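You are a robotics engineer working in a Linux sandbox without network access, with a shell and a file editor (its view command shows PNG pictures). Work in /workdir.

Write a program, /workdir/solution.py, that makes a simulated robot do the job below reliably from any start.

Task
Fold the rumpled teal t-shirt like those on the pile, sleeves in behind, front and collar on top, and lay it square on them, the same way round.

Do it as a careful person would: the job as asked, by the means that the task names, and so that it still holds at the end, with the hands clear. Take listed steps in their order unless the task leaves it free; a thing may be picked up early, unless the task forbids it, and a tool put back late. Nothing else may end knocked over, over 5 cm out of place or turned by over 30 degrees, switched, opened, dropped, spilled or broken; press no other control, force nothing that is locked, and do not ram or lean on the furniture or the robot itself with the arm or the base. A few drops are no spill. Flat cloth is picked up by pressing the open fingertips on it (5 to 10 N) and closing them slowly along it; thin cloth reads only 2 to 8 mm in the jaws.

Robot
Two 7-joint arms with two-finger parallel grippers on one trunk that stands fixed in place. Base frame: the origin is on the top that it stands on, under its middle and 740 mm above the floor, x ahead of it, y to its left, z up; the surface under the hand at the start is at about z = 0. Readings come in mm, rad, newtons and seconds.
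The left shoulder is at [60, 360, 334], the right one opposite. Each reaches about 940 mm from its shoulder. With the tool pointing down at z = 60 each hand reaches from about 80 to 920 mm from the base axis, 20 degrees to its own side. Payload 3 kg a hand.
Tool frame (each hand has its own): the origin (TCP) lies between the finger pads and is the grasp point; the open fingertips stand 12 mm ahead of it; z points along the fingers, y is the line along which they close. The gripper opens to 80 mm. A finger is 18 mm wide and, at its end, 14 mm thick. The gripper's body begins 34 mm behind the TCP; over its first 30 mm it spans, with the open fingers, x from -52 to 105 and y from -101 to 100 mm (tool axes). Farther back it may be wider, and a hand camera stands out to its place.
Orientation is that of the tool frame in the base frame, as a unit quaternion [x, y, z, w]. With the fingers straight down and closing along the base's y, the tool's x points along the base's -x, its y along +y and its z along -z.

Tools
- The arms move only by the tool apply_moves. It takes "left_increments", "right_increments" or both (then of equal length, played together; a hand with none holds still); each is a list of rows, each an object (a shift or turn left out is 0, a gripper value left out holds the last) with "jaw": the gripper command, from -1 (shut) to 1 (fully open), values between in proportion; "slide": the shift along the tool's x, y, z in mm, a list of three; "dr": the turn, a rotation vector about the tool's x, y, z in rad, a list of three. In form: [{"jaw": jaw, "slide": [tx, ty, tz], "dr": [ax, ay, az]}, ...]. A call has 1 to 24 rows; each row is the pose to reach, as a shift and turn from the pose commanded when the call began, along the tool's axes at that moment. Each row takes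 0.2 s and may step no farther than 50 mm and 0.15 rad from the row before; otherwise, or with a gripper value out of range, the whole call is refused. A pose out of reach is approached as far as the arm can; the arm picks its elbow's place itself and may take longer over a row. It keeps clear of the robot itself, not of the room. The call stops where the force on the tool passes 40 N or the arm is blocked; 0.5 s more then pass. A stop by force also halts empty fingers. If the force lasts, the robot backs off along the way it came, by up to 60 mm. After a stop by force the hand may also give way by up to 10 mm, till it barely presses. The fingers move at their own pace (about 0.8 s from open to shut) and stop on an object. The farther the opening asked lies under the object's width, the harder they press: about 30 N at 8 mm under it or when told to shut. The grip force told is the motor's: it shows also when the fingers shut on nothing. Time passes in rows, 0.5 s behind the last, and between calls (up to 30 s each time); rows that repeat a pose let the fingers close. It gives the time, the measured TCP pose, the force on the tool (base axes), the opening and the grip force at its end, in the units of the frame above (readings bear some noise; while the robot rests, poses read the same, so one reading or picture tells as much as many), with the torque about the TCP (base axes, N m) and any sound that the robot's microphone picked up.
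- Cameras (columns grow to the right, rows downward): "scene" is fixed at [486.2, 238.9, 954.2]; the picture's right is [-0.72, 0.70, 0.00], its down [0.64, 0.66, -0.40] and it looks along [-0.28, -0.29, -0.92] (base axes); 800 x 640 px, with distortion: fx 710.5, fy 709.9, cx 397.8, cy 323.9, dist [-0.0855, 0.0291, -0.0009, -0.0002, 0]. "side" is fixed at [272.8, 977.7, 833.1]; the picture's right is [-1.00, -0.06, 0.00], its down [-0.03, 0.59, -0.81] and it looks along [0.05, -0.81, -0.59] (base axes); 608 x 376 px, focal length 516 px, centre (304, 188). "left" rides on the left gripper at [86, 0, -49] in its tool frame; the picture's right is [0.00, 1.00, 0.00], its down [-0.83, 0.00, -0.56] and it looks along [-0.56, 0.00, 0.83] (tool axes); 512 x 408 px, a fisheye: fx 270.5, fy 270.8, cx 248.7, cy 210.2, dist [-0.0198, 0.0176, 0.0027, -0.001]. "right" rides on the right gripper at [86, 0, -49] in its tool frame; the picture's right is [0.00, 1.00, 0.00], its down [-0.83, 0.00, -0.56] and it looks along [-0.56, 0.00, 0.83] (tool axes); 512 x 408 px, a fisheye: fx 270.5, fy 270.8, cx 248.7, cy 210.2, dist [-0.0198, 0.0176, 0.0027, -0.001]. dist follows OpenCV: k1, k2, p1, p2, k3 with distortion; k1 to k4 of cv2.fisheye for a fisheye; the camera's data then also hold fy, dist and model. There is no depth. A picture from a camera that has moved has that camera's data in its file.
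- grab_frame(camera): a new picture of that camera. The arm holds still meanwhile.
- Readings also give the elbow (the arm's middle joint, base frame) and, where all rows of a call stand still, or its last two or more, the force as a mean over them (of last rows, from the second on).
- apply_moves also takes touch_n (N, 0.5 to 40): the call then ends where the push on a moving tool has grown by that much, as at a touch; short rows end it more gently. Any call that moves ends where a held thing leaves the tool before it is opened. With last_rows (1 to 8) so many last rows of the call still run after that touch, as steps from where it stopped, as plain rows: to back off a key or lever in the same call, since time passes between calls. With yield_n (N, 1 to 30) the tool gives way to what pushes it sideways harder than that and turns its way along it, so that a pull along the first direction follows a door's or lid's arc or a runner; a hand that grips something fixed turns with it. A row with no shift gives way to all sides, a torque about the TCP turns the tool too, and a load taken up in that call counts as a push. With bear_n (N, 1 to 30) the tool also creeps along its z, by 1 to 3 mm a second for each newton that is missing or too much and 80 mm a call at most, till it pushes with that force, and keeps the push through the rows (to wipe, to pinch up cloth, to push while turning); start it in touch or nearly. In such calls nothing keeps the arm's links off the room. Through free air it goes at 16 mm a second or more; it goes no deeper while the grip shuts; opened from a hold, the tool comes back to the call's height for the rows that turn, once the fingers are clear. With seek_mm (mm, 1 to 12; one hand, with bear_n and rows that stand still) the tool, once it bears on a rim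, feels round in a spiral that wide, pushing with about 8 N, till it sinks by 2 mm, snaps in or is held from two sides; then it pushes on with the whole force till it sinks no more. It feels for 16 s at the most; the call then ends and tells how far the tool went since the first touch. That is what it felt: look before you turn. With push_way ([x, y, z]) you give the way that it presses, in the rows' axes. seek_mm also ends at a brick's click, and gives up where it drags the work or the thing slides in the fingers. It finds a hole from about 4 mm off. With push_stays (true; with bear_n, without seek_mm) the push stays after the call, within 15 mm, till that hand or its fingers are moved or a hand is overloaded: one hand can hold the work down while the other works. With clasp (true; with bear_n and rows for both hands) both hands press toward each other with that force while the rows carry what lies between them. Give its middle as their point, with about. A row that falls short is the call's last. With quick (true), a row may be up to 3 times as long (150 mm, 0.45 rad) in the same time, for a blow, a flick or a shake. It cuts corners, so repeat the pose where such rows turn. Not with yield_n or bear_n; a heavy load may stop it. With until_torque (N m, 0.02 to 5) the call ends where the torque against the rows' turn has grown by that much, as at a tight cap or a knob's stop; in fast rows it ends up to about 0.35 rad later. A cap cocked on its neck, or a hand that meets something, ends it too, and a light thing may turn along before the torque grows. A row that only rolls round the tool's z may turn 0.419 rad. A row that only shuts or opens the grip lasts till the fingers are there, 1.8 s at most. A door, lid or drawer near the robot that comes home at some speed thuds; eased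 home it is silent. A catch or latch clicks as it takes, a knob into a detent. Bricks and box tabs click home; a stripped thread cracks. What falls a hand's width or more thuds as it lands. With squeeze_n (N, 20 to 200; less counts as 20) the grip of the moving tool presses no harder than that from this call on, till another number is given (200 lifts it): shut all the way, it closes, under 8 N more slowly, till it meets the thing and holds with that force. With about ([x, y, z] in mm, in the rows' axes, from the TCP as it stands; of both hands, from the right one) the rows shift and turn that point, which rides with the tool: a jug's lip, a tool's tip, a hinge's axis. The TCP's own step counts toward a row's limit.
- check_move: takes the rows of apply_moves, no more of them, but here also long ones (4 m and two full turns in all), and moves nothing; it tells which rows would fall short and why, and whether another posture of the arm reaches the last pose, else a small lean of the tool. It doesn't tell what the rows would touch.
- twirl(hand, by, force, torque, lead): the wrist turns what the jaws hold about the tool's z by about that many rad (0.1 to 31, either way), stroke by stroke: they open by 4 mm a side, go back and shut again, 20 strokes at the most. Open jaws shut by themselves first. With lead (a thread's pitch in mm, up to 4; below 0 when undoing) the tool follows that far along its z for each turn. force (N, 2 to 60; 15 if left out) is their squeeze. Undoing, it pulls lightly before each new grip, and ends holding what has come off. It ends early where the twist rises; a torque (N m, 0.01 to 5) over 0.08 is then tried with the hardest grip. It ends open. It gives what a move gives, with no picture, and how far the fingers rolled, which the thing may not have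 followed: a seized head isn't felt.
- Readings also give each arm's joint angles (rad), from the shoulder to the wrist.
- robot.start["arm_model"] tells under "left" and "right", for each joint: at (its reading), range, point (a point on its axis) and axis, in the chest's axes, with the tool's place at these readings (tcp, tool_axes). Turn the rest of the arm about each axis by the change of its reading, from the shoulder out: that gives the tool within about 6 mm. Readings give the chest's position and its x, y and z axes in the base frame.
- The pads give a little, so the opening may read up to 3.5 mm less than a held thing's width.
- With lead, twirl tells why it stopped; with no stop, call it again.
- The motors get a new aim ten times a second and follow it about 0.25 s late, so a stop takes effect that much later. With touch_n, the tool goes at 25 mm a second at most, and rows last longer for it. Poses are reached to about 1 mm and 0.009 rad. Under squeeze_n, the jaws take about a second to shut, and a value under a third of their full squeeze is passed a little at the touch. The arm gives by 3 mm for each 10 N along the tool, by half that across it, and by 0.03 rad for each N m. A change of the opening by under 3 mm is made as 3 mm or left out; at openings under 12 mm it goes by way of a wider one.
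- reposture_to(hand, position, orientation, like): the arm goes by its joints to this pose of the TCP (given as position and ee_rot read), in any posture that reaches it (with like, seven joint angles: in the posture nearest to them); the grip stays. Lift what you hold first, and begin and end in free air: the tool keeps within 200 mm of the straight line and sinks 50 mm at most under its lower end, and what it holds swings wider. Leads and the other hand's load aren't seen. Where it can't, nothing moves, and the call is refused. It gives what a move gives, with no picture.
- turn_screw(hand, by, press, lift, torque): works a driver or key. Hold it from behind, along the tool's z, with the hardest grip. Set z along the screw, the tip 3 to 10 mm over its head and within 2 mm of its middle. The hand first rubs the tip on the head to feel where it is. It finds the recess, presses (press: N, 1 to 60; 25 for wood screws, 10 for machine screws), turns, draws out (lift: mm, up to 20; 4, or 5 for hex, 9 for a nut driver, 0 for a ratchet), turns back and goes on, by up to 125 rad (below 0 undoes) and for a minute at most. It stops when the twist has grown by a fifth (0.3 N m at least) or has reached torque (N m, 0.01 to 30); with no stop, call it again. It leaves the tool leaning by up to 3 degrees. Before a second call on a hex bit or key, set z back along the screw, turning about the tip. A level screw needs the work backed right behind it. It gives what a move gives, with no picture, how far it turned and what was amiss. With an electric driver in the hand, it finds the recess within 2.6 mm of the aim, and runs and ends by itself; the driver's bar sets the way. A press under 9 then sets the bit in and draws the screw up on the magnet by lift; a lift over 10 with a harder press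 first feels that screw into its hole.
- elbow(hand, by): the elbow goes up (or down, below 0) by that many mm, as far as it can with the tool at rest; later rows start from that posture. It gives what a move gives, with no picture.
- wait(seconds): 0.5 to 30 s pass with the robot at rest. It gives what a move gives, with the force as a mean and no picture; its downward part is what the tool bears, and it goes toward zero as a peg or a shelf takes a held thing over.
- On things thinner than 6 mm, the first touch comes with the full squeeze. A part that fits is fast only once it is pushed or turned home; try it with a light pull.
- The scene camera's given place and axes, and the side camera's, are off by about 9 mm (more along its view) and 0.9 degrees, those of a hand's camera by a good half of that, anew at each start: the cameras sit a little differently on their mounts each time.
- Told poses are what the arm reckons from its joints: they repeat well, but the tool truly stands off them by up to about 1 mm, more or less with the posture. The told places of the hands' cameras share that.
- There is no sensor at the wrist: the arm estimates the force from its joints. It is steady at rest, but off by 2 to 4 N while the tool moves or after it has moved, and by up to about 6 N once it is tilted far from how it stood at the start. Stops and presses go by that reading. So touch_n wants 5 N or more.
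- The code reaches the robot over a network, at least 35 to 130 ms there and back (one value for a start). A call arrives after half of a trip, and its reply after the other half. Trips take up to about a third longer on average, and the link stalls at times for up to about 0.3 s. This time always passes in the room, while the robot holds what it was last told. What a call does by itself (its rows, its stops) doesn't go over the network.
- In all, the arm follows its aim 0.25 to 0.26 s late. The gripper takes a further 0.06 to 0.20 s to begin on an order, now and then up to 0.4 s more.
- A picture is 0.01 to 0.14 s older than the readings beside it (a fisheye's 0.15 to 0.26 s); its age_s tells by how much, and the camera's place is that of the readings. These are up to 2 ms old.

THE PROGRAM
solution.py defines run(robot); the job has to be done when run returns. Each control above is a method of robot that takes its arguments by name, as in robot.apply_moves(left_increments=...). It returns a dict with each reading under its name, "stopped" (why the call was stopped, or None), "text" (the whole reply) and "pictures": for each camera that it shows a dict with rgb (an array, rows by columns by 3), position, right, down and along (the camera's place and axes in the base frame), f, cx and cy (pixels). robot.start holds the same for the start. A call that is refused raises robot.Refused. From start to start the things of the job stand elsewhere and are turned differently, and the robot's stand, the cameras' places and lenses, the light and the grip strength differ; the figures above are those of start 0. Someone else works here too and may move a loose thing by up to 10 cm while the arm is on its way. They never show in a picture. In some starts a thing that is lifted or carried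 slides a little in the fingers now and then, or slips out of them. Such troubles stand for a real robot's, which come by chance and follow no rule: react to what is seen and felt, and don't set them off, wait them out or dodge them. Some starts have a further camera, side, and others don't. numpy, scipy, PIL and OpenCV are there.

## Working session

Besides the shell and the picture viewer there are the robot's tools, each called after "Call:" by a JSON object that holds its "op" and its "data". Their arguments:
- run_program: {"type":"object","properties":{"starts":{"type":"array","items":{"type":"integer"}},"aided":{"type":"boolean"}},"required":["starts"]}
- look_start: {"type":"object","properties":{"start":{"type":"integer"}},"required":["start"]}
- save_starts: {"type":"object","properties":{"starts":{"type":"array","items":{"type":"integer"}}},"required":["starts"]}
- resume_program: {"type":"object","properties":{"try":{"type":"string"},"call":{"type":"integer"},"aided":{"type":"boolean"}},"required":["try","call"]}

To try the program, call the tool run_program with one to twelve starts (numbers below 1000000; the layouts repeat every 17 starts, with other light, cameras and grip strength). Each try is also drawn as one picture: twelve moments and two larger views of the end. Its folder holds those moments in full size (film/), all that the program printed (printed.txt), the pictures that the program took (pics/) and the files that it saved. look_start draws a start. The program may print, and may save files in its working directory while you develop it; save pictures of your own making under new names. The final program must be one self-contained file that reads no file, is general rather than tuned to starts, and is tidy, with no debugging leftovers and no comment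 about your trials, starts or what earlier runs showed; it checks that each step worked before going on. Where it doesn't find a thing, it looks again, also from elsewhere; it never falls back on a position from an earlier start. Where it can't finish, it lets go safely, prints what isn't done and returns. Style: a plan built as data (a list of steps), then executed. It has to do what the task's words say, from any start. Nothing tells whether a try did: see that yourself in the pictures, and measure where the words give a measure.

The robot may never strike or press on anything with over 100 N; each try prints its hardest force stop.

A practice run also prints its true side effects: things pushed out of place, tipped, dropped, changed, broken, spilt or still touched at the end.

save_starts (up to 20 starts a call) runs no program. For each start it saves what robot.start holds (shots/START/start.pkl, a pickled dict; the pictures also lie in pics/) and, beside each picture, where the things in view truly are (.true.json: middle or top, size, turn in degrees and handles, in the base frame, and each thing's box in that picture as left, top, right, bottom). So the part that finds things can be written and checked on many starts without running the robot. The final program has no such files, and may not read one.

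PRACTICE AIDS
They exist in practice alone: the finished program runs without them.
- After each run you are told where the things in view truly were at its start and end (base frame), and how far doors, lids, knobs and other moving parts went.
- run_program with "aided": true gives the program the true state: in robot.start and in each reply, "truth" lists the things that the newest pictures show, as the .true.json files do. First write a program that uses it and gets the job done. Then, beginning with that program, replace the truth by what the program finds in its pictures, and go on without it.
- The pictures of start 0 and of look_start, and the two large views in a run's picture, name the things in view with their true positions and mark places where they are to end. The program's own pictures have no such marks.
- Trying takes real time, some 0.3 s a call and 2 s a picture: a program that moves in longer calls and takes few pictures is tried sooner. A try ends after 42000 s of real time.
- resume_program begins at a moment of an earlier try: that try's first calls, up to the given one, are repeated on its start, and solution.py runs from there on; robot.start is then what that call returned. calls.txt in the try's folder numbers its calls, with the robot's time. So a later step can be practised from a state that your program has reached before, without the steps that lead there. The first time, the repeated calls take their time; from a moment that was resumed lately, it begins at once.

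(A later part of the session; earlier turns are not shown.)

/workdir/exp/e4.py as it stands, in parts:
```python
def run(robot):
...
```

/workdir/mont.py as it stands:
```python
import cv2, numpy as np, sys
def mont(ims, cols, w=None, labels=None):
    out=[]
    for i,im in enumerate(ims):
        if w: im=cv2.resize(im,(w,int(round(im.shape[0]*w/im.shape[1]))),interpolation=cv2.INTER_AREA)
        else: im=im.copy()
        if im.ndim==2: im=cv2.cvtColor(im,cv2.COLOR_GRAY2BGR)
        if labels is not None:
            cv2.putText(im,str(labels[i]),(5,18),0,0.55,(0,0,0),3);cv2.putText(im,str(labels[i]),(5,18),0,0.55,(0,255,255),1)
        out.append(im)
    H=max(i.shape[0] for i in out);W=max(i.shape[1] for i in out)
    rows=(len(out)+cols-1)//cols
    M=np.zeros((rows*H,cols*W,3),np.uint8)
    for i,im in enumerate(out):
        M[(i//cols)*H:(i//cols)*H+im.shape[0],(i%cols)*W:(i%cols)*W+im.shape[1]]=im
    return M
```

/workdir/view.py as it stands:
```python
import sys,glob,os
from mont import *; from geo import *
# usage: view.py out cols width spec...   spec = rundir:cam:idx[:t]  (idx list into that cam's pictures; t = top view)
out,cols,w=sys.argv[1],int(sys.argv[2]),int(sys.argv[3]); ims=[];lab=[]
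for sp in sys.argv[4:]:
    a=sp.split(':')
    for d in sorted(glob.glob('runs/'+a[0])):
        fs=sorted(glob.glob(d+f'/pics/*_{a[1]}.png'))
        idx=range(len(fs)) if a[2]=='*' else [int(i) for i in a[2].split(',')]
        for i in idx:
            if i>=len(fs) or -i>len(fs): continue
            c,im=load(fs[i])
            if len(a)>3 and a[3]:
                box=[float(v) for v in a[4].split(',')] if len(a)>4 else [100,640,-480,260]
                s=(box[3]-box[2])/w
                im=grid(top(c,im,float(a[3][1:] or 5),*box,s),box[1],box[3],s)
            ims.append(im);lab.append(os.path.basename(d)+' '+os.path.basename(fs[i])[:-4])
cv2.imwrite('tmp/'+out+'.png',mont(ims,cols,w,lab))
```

```bash
cd /workdir && cut -c1-170 runs/006_start0/log.txt; ls runs/006_start0/pics | tr '\n' ' '
```

```text
start 0 (1, (40, 12), (50, 22, 0, 0))
[2.2 r11] above | l [403, -120, 259] F[0.1, 0.1, 0.2] o40.0 | r [526, -388, 259] F[0.2, 0.1, 0.4] o40.0 | q [0.6, 0.2, 0.4, 2.1, -0.1, 0.9, -0.2] [0.2, -0.1, -0.3, 2.4, 0
   own [[394.0, -145.0, 2.0], [542.0, -366.0, 2.0], [263.0, -436.0, 3.0], [280.0, -98.0, 1.0]] neck [219.0, -310.0, 3.0] open 0.55 top 45.0
[4.6 r44] over | l [402, -149, 19] F[-0.4, -0.6, 1.4] o40.0 | r [524, -359, 19] F[-0.2, 0.3, -0.3] o40.0 | q [0.7, 0.7, 0.2, 2.0, -0.3, 0.5, 0.0] [0.2, 0.5, -0.1, 2.4, 0.
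[12.8 r365] shut | l [403, -150, 13] F[-2.5, -1.0, 6.9] o3.2 | r [525, -359, 15] F[-0.3, -1.3, 7.2] o4.4 | q [0.7, 0.7, 0.2, 2.0, -0.3, 0.4, 0.0] [0.2, 0.5, -0.1, 2.4, 0.
[14.2 r435] lifted | l [388, -142, 116] F[0.1, -0.8, 1.3] o3.2 | r [479, -366, 118] F[-0.7, 0.6, -1.3] o4.4 | q [0.7, 0.5, 0.3, 2.1, -0.2, 0.5, -0.0] [0.2, 0.1, -0.2, 2.6
   own [[387.0, -136.0, 108.0], [484.0, -376.0, 104.0], [263.0, -438.0, 3.0], [280.0, -97.0, 1.0]] neck [219.0, -310.0, 3.0] open 0.5 top 123.0
true corner True
[18.6 r581] hang | l [296, 70, 440] F[-0.3, 0.3, -1.5] o3.2 | r [568, 72, 440] F[-0.6, 0.3, 0.3] o4.4 | q [0.4, -0.8, 0.4, 2.5, 0.1, 1.2, 0.7] [0.5, 0.6, 0.2, 1.0, 0.1, 1
   own [[292.0, 71.0, 432.0], [575.0, 74.0, 425.0], [613.0, 107.0, 100.0], [284.0, 92.0, 83.0]] neck [450.0, 98.0, 26.0] open 0.13 top 448.0
[22.5 r724] laid | l [294, -371, 25] F[0.1, 0.0, -0.4] o3.2 | r [571, -375, 28] F[-0.4, 0.4, 0.7] o4.4 | q [0.8, 1.1, 0.5, 1.4, -1.1, 0.5, 2.0] [0.2, 0.5, -0.2, 2.2, -0.1
   own [[290.0, -373.0, 17.0], [579.0, -376.0, 13.0], [632.0, -143.0, -21.0], [226.0, -65.0, 7.0]] neck [466.0, 6.0, 2.0] open 0.82 top 35.0
[27.5 r809] flat | l [441, 62, 298] F[-0.3, -0.3, -1.3] o80.0 | r [441, -403, 300] F[1.2, -1.3, -0.4] o80.0 | q [-0.9, 0.6, 1.8, 2.2, -0.7, 1.3, -0.4] [0.0, -0.5, -0.1, 2
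   own [[288.0, -394.0, 15.0], [578.0, -405.0, 19.0], [632.0, -143.0, -21.0], [226.0, -65.0, 7.0]] neck [466.0, 6.0, 2.0] open 0.88 top 30.0
frame [466.72455483  15.97371647] [0.07245548 0.99737165] 411.8047330331654
[30.4 r824] over | l [553, -36, 19] F[-0.5, -1.2, 0.2] o35.6 | r [532, -379, 19] F[0.2, -0.6, 0.7] o36.4 | q [-0.1, 1.1, 0.9, 1.7, -1.1, 1.0, -0.3] [0.0, 0.5, -0.1, 2.4, 
[43.2 r1155] shut | l [553, -36, 15] F[0.3, -1.6, 6.1] o4.8 | r [532, -379, 15] F[-2.0, 2.2, 6.3] o4.4 | q [-0.1, 1.1, 0.9, 1.7, -1.1, 1.0, -0.3] [0.0, 0.5, -0.1, 2.4, -0
strip [250. -90.] [ 330.89213511 -425.40641389] 96.46299140089377
[47.4 r1242] up | l [510, -25, 341] F[0.0, 0.2, -0.4] o4.4 | r [592, -364, 341] F[-1.7, 1.2, -1.6] o4.4 | q [-0.4, 0.6, 1.4, 1.8, -0.6, 1.4, -0.2] [0.1, -0.1, -0.1, 2.1, 
   own [[595.0, -414.0, 96.0], [620.0, -389.0, 280.0], [564.0, -70.0, 205.0], [508.0, -101.0, 2.0]] neck [504.0, 2.0, 236.0] open 0.14 top 342.0
[51.2 r1345] lowered | l [264, -86, 22] F[-1.9, -1.5, -0.6] o4.4 | r [344, -424, 23] F[0.8, 0.3, 0.8] o4.4 | q [0.3, 0.8, 0.9, 2.2, -1.2, 0.8, 0.7] [0.1, 0.3, -0.4, 2.9, 
   own [[567.0, -428.0, 2.0], [396.0, -444.0, 22.0], [408.0, -98.0, 18.0], [508.0, -102.0, 1.0]] neck [342.0, -37.0, 2.0] open 0.71 top 24.0
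[54.9 r1388] flipped | l [420, -10, 300] F[0.3, 0.4, 0.6] o79.6 | r [421, -475, 300] F[-1.9, -1.6, -0.7] o80.0 | q [-0.6, 0.5, 1.6, 2.1, -0.6, 1.3, -0.3] [-0.2, -0.5, -0.
   own [[567.0, -428.0, 2.0], [398.0, -444.0, 23.0], [408.0, -98.0, 17.0], [508.0, -102.0, 1.0]] neck [343.0, -37.0, 2.0] open 0.72 top 23.0
[57.8 r1405] over | l [493, -135, 19] F[0.6, 1.3, 2.4] o39.6 | r [550, -409, 19] F[-1.0, -1.6, 0.3] o40.0 | q [0.2, 1.1, 0.8, 1.6, -1.0, 1.0, 0.1] [-0.1, 0.5, -0.0, 2.4, 
[66.2 r1701] shut | l [494, -135, 16] F[-1.3, -0.2, 7.9] o3.6 | r [550, -410, 14] F[-3.5, 0.3, 8.5] o4.0 | q [0.2, 1.1, 0.8, 1.6, -1.0, 1.0, 0.1] [-0.1, 0.5, -0.1, 2.4, -
radii {'left': np.float64(36.63555369944942), 'right': np.float64(28.91879260942659)}
[68.0 r1767] over2 | l [427, -150, 31] F[-1.0, 0.3, -1.1] o3.6 | r [502, -421, 30] F[1.6, 0.6, 0.7] o4.0 | q [0.1, 1.2, 1.0, 1.6, -0.7, 1.1, -0.1] [-0.0, 0.5, -0.1, 2.3, 
   own [[501.0, -439.0, 18.0], [417.0, -444.0, 23.0], [416.0, -99.0, 12.0], [456.0, -117.0, 1.0]] neck [350.0, -37.0, 2.0] open 0.52 top 40.0
[71.9 r1853] strip | l [392, -10, 299] F[-1.1, 0.9, -1.3] o79.6 | r [401, -475, 300] F[-0.4, -0.9, -0.2] o80.0 | q [-0.7, 0.6, 1.7, 2.1, -0.7, 1.4, -0.2] [-0.1, -0.6, -0.
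   own [[497.0, -437.0, 20.0], [417.0, -444.0, 23.0], [417.0, -98.0, 13.0], [458.0, -116.0, 1.0]] neck [350.0, -37.0, 2.0] open 0.53 top 37.0
[76.8 r1878] over | l [262, -71, 21] F[-1.1, 1.6, -1.1] o39.6 | r [413, -34, 20] F[-1.1, -0.4, 1.7] o40.0 | q [-1.3, -0.6, 2.6, 2.5, 0.2, 0.2, 1.4] [0.6, 0.5, 0.1, 2.3, 0
[84.8 r2150] shut | l [264, -71, 15] F[1.1, 0.6, 7.8] o4.8 | r [412, -34, 15] F[-0.9, 0.3, 6.5] o3.2 | q [-1.4, -0.6, 2.6, 2.5, 0.2, 0.1, 1.4] [0.6, 0.5, 0.1, 2.3, 0.0, 0
drag 168.09113126953048
[87.7 r2234] raised | l [263, -81, 211] F[0.1, -2.5, 1.0] o4.0 | r [418, -45, 209] F[-0.7, -0.5, -0.2] o3.2 | q [-0.2, -0.1, 1.4, 2.4, -0.4, 0.7, 1.7] [0.5, 0.1, 0.2, 2.2
   own [[451.0, -269.0, 18.0], [393.0, -273.0, 23.0], [228.0, -114.0, 89.0], [502.0, -32.0, 53.0]] neck [356.0, -47.0, 200.0] open 0.32 top 220.0
[90.8 r2326] folded | l [312, -280, 37] F[0.8, -1.3, -0.2] o4.0 | r [465, -242, 37] F[-1.1, -0.5, 0.1] o3.2 | q [1.3, 0.8, -0.1, 1.8, -0.7, 0.3, 2.1] [0.3, 0.4, -0.0, 2.4
   own [[449.0, -268.0, 18.0], [396.0, -273.0, 22.0], [315.0, -243.0, 12.0], [495.0, -123.0, 1.0]] neck [404.0, -250.0, 29.0] open 0.28 top 52.0
[96.2 r2402] packet | l [390, 41, 299] F[0.0, -0.3, 0.2] o80.0 | r [400, -411, 300] F[0.4, 1.3, -1.1] o79.6 | q [0.8, -0.2, 0.0, 2.3, -0.1, 1.1, -0.7] [-0.1, -0.6, -0.0, 
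   own [[445.0, -270.0, 9.0], [395.0, -274.0, 17.0], [314.0, -238.0, 12.0], [495.0, -123.0, 1.0]] neck [411.0, -297.0, 12.0] open 0.3 top 38.0
ends [-208.86991006 -201.03570877] -227.1459007952308
[101.0 r2424] over | l [315, -298, 24] F[-0.1, 0.0, -0.7] o50.0 | r [469, -261, 24] F[-1.0, 0.6, 2.7] o49.6 | q [1.3, 0.9, -0.1, 1.5, -0.3, 0.7, 1.7] [0.3, 0.4, -0.0, 2.5
[110.2 r2709] shut | l [319, -297, 14] F[-1.4, 0.1, 8.0] o5.6 | r [467, -261, 20] F[-1.4, 1.1, 8.6] o6.4 | q [1.3, 0.9, -0.1, 1.5, -0.3, 0.7, 1.7] [0.3, 0.4, -0.0, 2.5, 0
[117.4 r2898] carry | l [461, 340, 300] F[1.1, 0.0, -1.1] o3.2 | r [535, 200, 300] F[-0.2, -0.1, -0.1] o4.8 | q [1.1, -0.9, -1.1, 2.6, -0.7, 1.0, -0.5] [0.8, 0.6, 0.1, 1.
   own [[509.0, 214.0, 285.0], [508.0, 172.0, 84.0], [438.0, 334.0, 172.0], [534.0, 148.0, 146.0]] neck [479.0, 249.0, 301.0] open 0.13 top 320.0
[121.4 r3025] placed | l [273, 240, 81] F[0.0, -0.9, 1.2] o3.2 | r [348, 102, 78] F[-0.2, 0.7, 0.7] o5.2 | q [1.7, -0.5, -1.6, 2.9, -0.6, 0.7, -0.3] [0.8, 0.4, 0.2, 2.3, 
   own [[324.0, 120.0, 55.0], [494.0, 141.0, 6.0], [346.0, 270.0, 43.0], [477.0, 111.0, 2.0]] neck [291.0, 149.0, 81.0] open 0.28 top 98.0
[126.6 r3094] end | l [387, 381, 300] F[-0.2, 0.1, 0.4] o79.6 | r [400, -19, 299] F[0.6, -0.3, -1.1] o80.0 | q [1.0, -1.0, -0.8, 2.7, -0.9, 1.4, -0.9] [0.8, -0.1, -0.0, 2
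   own [[324.0, 118.0, 46.0], [494.0, 141.0, 6.0], [346.0, 270.0, 43.0], [477.0, 111.0, 1.0]] neck [284.0, 144.0, 32.0] open 0.3 top 97.0
[126.6 r3095] end2 | l [387, 381, 300] F[-0.2, 0.1, 0.4] o79.6 | r [400, -19, 299] F[0.6, -0.3, -1.1] o80.0 | q [1.0, -1.0, -0.8, 2.7, -0.9, 1.4, -0.9] [0.8, -0.1, -0.0, 
   own [[324.0, 118.0, 46.0], [494.0, 141.0, 6.0], [346.0, 270.0, 43.0], [477.0, 111.0, 1.0]] neck [284.0, 144.0, 32.0] open 0.3 top 97.0
{'name': 'teal t-shirt', 'centre': [411.0, 178.0, 56.0], 'corners': [[527.0, 142.0, 29.0], [443.0, 288.0, 49.0], [249.0, 230.0, 66.0], [330.0, 76.0, 53.0]], 'top_z': 97.0
000_left.json 000_left.png 000_right.json 000_right.png 000_scene.json 000_scene.png 000_side.json 000_side.png 002_left.json 002_left.png 003_right.json 003_right.png 008_scene.json 008_scene.png 009_left.json 009_left.png 010_right.json 010_right.png 012_side.json 012_side.png 015_side.json 015_side.png 018_scene.json 018_scene.png 019_right.json 019_right.png 020_left.json 020_left.png 025_side.json 025_side.png 028_side.json 028_side.png 031_scene.json 031_scene.png 032_right.json 032_right.png 033_left.json 033_left.png 038_side.json 038_side.png 042_scene.json 042_scene.png 043_right.json 043_right.png 044_left.json 044_left.png 049_side.json 049_side.png 052_side.json 052_side.png 056_scene.json 056_scene.png 057_right.json 057_right.png 058_left.json 058_left.png 065_side.json 065_side.png 066_scene.json 066_scene.png 067_left.json 067_left.png 068_right.json 068_right.png 070_side.json 070_side.png 071_scene.json 071_scene.png 075_scene.json 075_scene.png 076_right.json 076_right.png 077_left.json 077_left.png 078_side.json 078_side.png 
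```

```bash
cd /workdir && python view.py a 4 500 '006_start0:side:*' && python view.py b 4 500 '006_start0:left:3,4,5,6:t5:130,680,-520,130' '006_start0:right:3,4,5,6:t5:130,680,-520,130'
```

```text
(no output)
```

View /workdir/tmp/a.png

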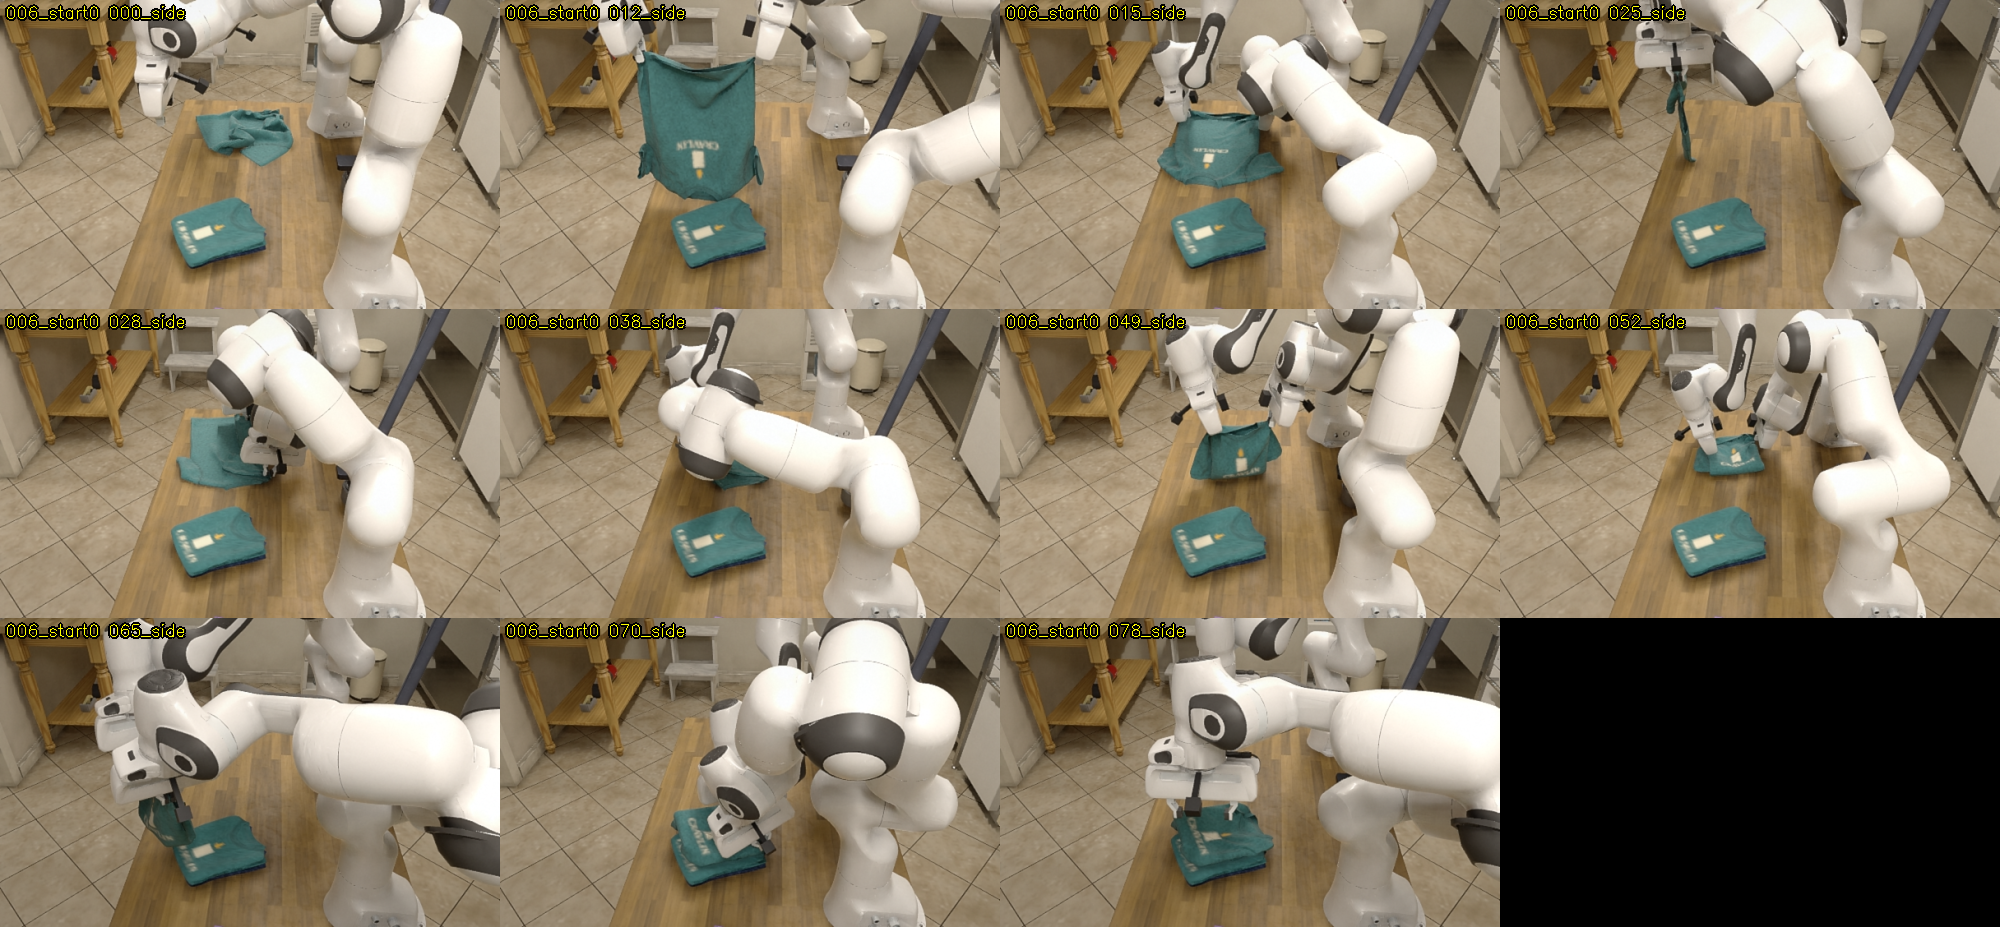

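View /workdir/tmp/b.png

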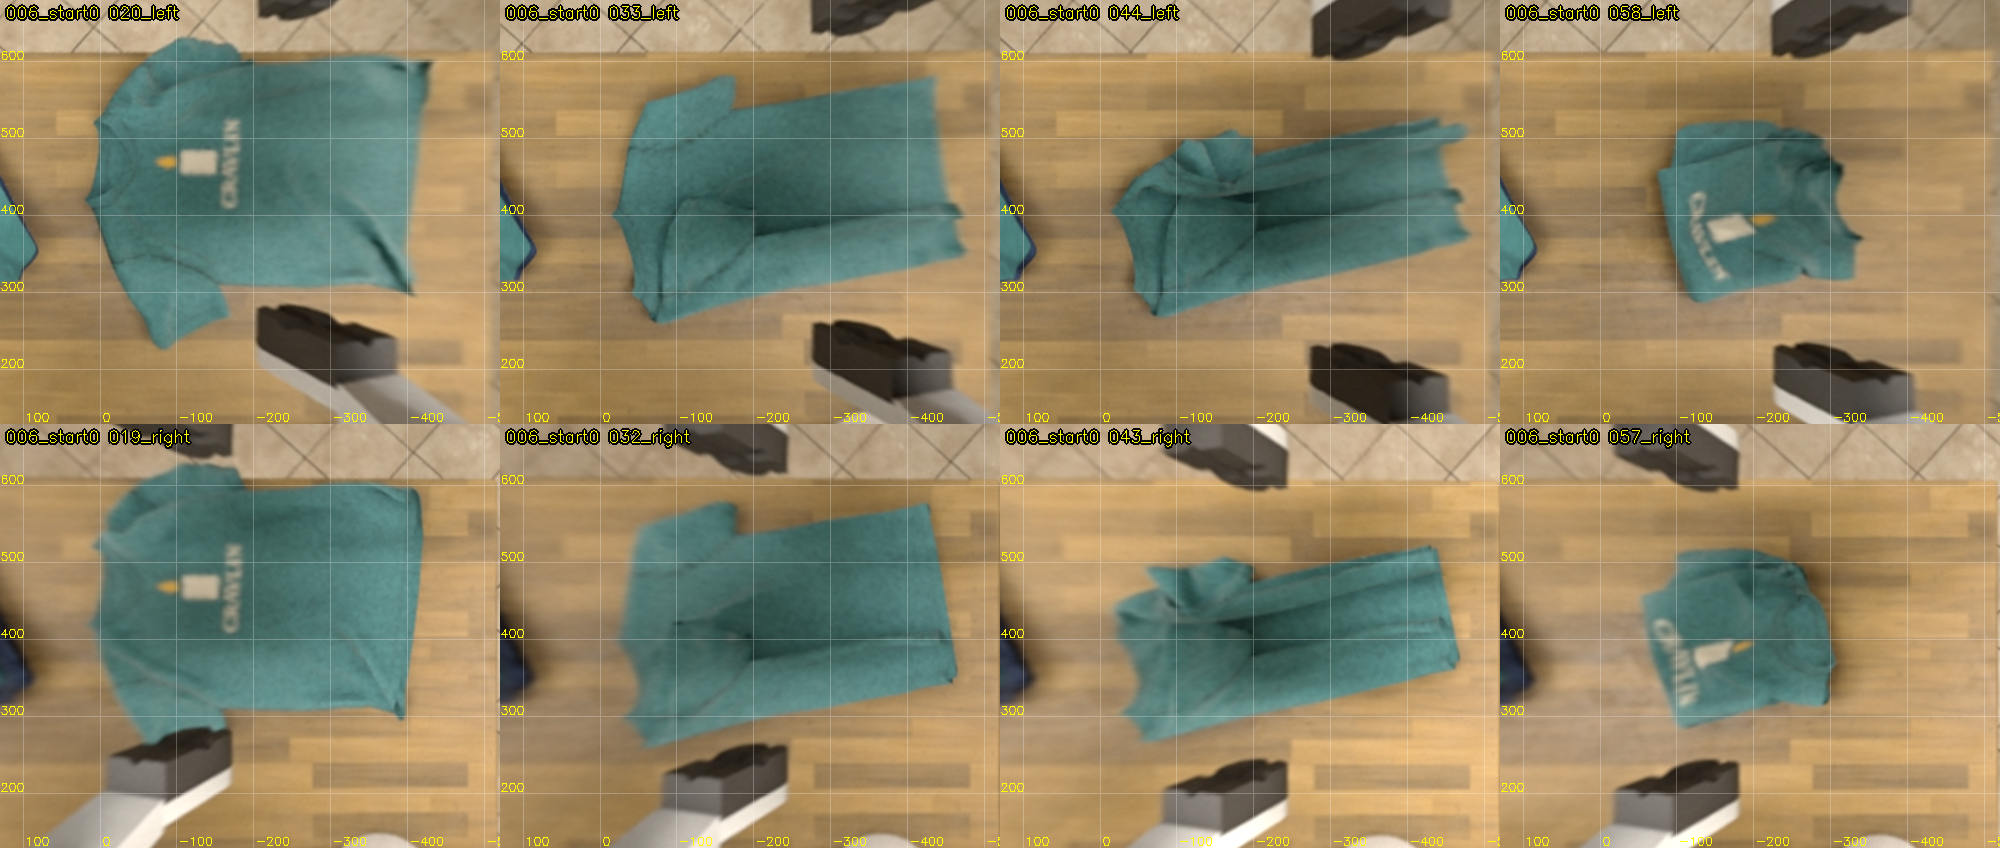

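```bash
cd /workdir && python - <<'E'
import subprocess
sp=[]
for k in (1,3,11,13,14,16):
    sp+=[f'006_start{k}:left:3,4,5,6:t5:130,680,-520,180']
subprocess.run(['python','view.py','a','4','480']+sp[:3]); subprocess.run(['python','view.py','b','4','480']+sp[3:])
E
```

```text
(no output)
```

View /workdir/tmp/a.png

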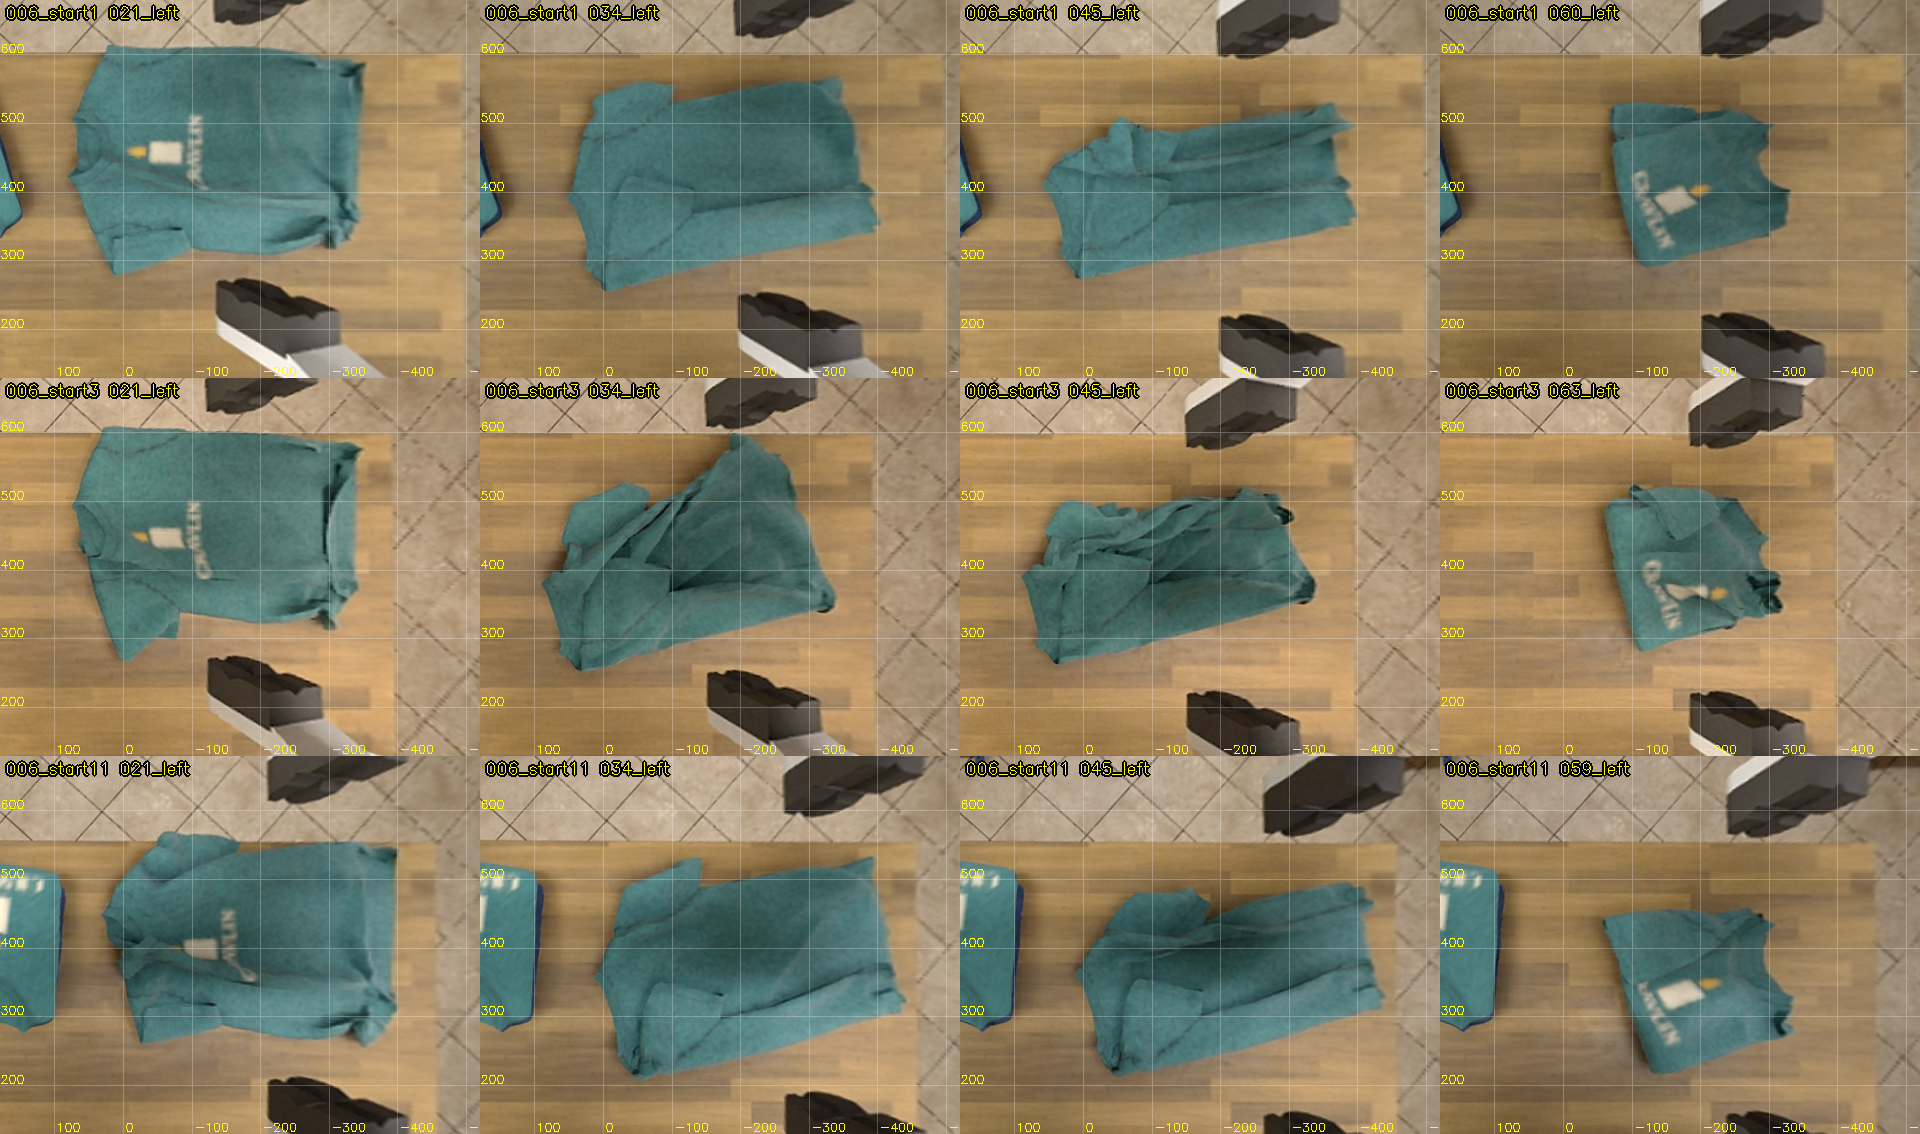

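View /workdir/tmp/b.png

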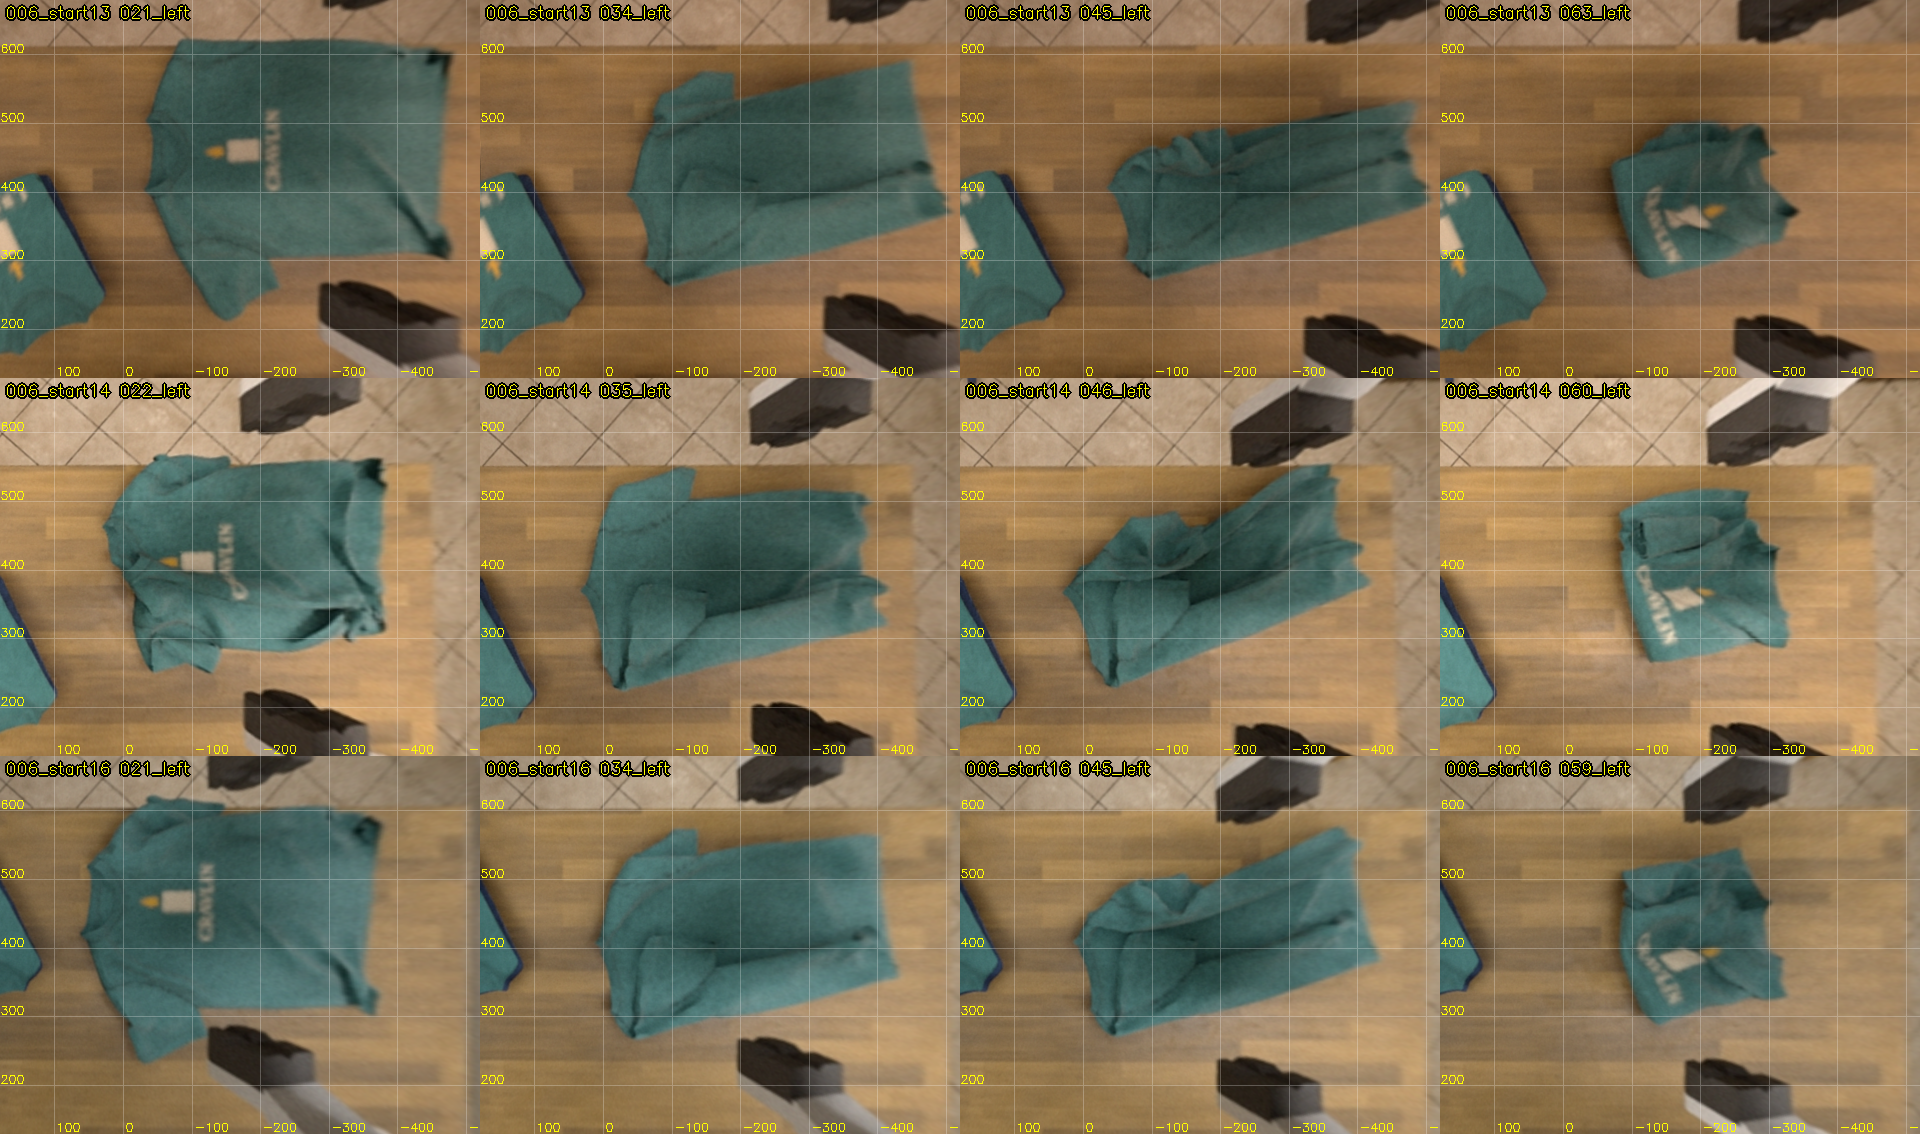

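```bash
cd /workdir && python view.py a 4 480 '006_start0:left:-1:t55:130,600,-30,440' '006_start1:left:-1:t55:130,600,-30,440' '006_start3:left:-1:t55:130,600,30,500' '006_start11:left:-1:t55:130,600,-30,440' '006_start13:left:-1:t55:130,600,-60,410' '006_start14:left:-1:t55:100,570,-30,440' '006_start0:right:-1' '006_start1:right:-1' '006_start0:left:-2' '006_start0:right:-2' '006_start1:left:-2' '006_start1:right:-2'; for k in 1 3 11 13 14; do echo == $k; grep -A1 "carry\|placed" runs/006_start$k/log.txt | cut -c1-150; grep -B3 carry runs/006_start$k/log.txt | head -3 | cut -c1-120; done
```

```text
== 1
[113.8 r2808] carry | l [532, 371, 301] F[0.2, 0.9, -0.9] o2.4 | r [574, 220, 300] F[1.7, -0.9, 0.6] o3.6 | q [0.7, -0.3, -0.8, 2.4, 0.0, 0.9, -1.4] [
   own [[514.0, 84.0, 18.0], [433.0, 147.0, 24.0], [475.0, 287.0, 187.0], [618.0, 204.0, 133.0]] neck [542.0, 257.0, 303.0] open 0.21 top 324.0
[118.2 r2957] placed | l [349, 320, 78] F[1.5, 0.7, -1.2] o2.4 | r [393, 167, 78] F[2.3, 0.6, 2.0] o3.6 | q [1.2, -0.1, -1.1, 2.9, 0.5, 0.4, -1.7] [0.
   own [[508.0, 83.0, 14.0], [437.0, 151.0, 18.0], [457.0, 318.0, 43.0], [553.0, 119.0, 40.0]] neck [365.0, 209.0, 74.0] open 0.32 top 93.0
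ends [-215.83535609 -210.18558173] -221.97691242801935
[103.6 r2494] over | l [340, -294, 23] F[-1.1, 0.8, 0.2] o49.7 | r [491, -258, 25] F[2.9, 0.4, 4.0] o49.9 | q [0.8, 1.0,
[106.4 r2586] shut | l [337, -273, 19] F[0.4, -1.1, 8.4] o2.9 | r [486, -237, 21] F[2.2, -2.7, 8.4] o4.8 | q [0.8, 0.9, 
== 3
[114.7 r2795] carry | l [439, 428, 300] F[-0.2, -0.5, 1.0] o3.0 | r [453, 271, 299] F[0.3, -1.1, -0.6] o3.0 | q [1.0, -1.1, -1.1, 2.6, -0.7, 1.3, -1.1
   own [[450.0, 181.0, 26.0], [384.0, 182.0, 3.0], [392.0, 393.0, 159.0], [466.0, 301.0, 183.0]] neck [416.0, 359.0, 262.0] open 0.24 top 298.0
[118.6 r2911] placed | l [253, 412, 96] F[2.3, 0.3, 0.0] o3.0 | r [267, 256, 78] F[-0.6, -1.9, 0.5] o3.0 | q [0.8, -1.0, -1.7, 2.9, -0.9, 1.2, -1.3] [
   own [[448.0, 181.0, 28.0], [381.0, 183.0, 3.0], [342.0, 430.0, 56.0], [365.0, 293.0, 60.0]] neck [238.0, 340.0, 57.0] open 0.35 top 102.0
ends [-151.59904649 -175.64489788] -228.8088171168431
[104.4 r2534] over | l [347, -290, 24] F[-0.6, 1.3, 5.7] o59.9 | r [496, -254, 24] F[0.4, -2.7, 1.5] o59.9 | q [1.2, 0.9
[107.2 r2622] shut | l [343, -266, 21] F[-0.3, -1.3, 9.8] o3.3 | r [490, -228, 19] F[-0.3, -1.8, 7.0] o3.0 | q [1.2, 0.8
== 11
[106.3 r2632] carry | l [534, 252, 300] F[0.1, 2.6, -0.8] o5.5 | r [518, 95, 299] F[-0.6, 0.3, 0.6] o3.8 | q [1.4, -0.4, -1.2, 2.3, -0.2, 0.9, -1.3] [
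   own [[503.0, 113.0, 284.0], [462.0, 82.0, 28.0], [504.0, 200.0, 189.0], [576.0, 153.0, 152.0]] neck [524.0, 164.0, 289.0] open 0.14 top 325.0
[110.1 r2747] placed | l [358, 269, 78] F[0.6, 1.7, -0.5] o5.5 | r [340, 114, 79] F[0.6, -0.7, 1.5] o3.8 | q [1.7, -0.3, -1.7, 3.0, -0.1, 0.2, -1.5] [
   own [[328.0, 133.0, 56.0], [458.0, 92.0, 26.0], [429.0, 202.0, 43.0], [478.0, 150.0, 86.0]] neck [317.0, 179.0, 66.0] open 0.28 top 96.0
[96.9 r2364] over | l [287, -293, 25] F[0.4, 2.4, 6.1] o59.7 | r [438, -254, 25] F[-0.3, -1.5, 6.3] o59.9 | q [1.0, 0.9,
  NOTE the left wrist leant on something, up to 7 N
[99.7 r2447] shut | l [282, -267, 22] F[-0.4, -0.9, 7.4] o6.3 | r [432, -227, 22] F[0.1, 0.6, 7.1] o7.8 | q [1.0, 0.8, 0
== 13
[119.8 r2970] carry | l [375, 282, 300] F[0.2, -0.9, -1.0] o3.7 | r [444, 140, 300] F[-0.6, -0.6, -2.5] o2.4 | q [0.6, -0.9, -0.5, 2.9, -0.2, 0.9, -0.
   own [[461.0, 25.0, 8.0], [397.0, 32.0, 13.0], [349.0, 197.0, 159.0], [503.0, 138.0, 132.0]] neck [403.0, 194.0, 294.0] open 0.23 top 313.0
[123.7 r3081] placed | l [205, 201, 82] F[1.2, 0.4, 0.8] o3.7 | r [275, 57, 78] F[0.6, -0.3, -0.4] o2.4 | q [1.1, -0.1, -0.3, 3.0, 0.1, 0.8, -0.5] [0.
   own [[468.0, 20.0, 9.0], [389.0, 34.0, 12.0], [325.0, 233.0, 43.0], [438.0, 36.0, 22.0]] neck [232.0, 116.0, 69.0] open 0.33 top 90.0
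ends [-170.31154908 -175.21793208] -219.5011837262669
[110.9 r2703] over | l [322, -291, 24] F[0.5, -1.9, 0.8] o49.9 | r [472, -254, 26] F[-0.2, -2.4, 9.6] o49.5 | q [0.9, 0.
[113.6 r2777] shut | l [319, -272, 17] F[-1.0, -3.7, 8.2] o4.4 | r [466, -234, 22] F[0.1, -3.7, 7.2] o2.4 | q [0.9, 0.9,
== 14
[107.3 r2805] carry | l [350, 347, 300] F[0.5, 0.2, -1.5] o3.2 | r [419, 205, 300] F[-0.2, 1.0, -0.9] o2.8 | q [0.4, -1.0, -0.6, 2.9, -0.3, 1.0, -0.9]
   own [[476.0, 60.0, 2.0], [363.0, 92.0, 14.0], [314.0, 304.0, 191.0], [445.0, 159.0, 124.0]] neck [372.0, 270.0, 297.0] open 0.27 top 317.0
[111.3 r2918] placed | l [158, 253, 111] F[0.1, 0.6, -1.5] o3.2 | r [226, 111, 78] F[-0.7, 2.8, -0.4] o2.8 | q [1.1, -0.2, -0.4, 3.0, 0.1, 1.1, -0.6] 
   own [[487.0, 84.0, 2.0], [362.0, 93.0, 13.0], [221.0, 255.0, 49.0], [384.0, 124.0, 21.0]] neck [177.0, 181.0, 91.0] open 0.37 top 116.0
ends [-225.16290516 -204.80541861] -220.593907480071
[92.4 r2375] over | l [308, -304, 23] F[0.4, 2.2, -1.5] o40.0 | r [460, -267, 24] F[0.5, -0.8, 3.8] o40.0 | q [0.9, 1.0,
[100.3 r2630] shut | l [310, -304, 18] F[-0.1, 1.5, 8.3] o4.0 | r [459, -267, 22] F[0.6, 2.2, 8.0] o3.6 | q [0.9, 1.0, 0
```

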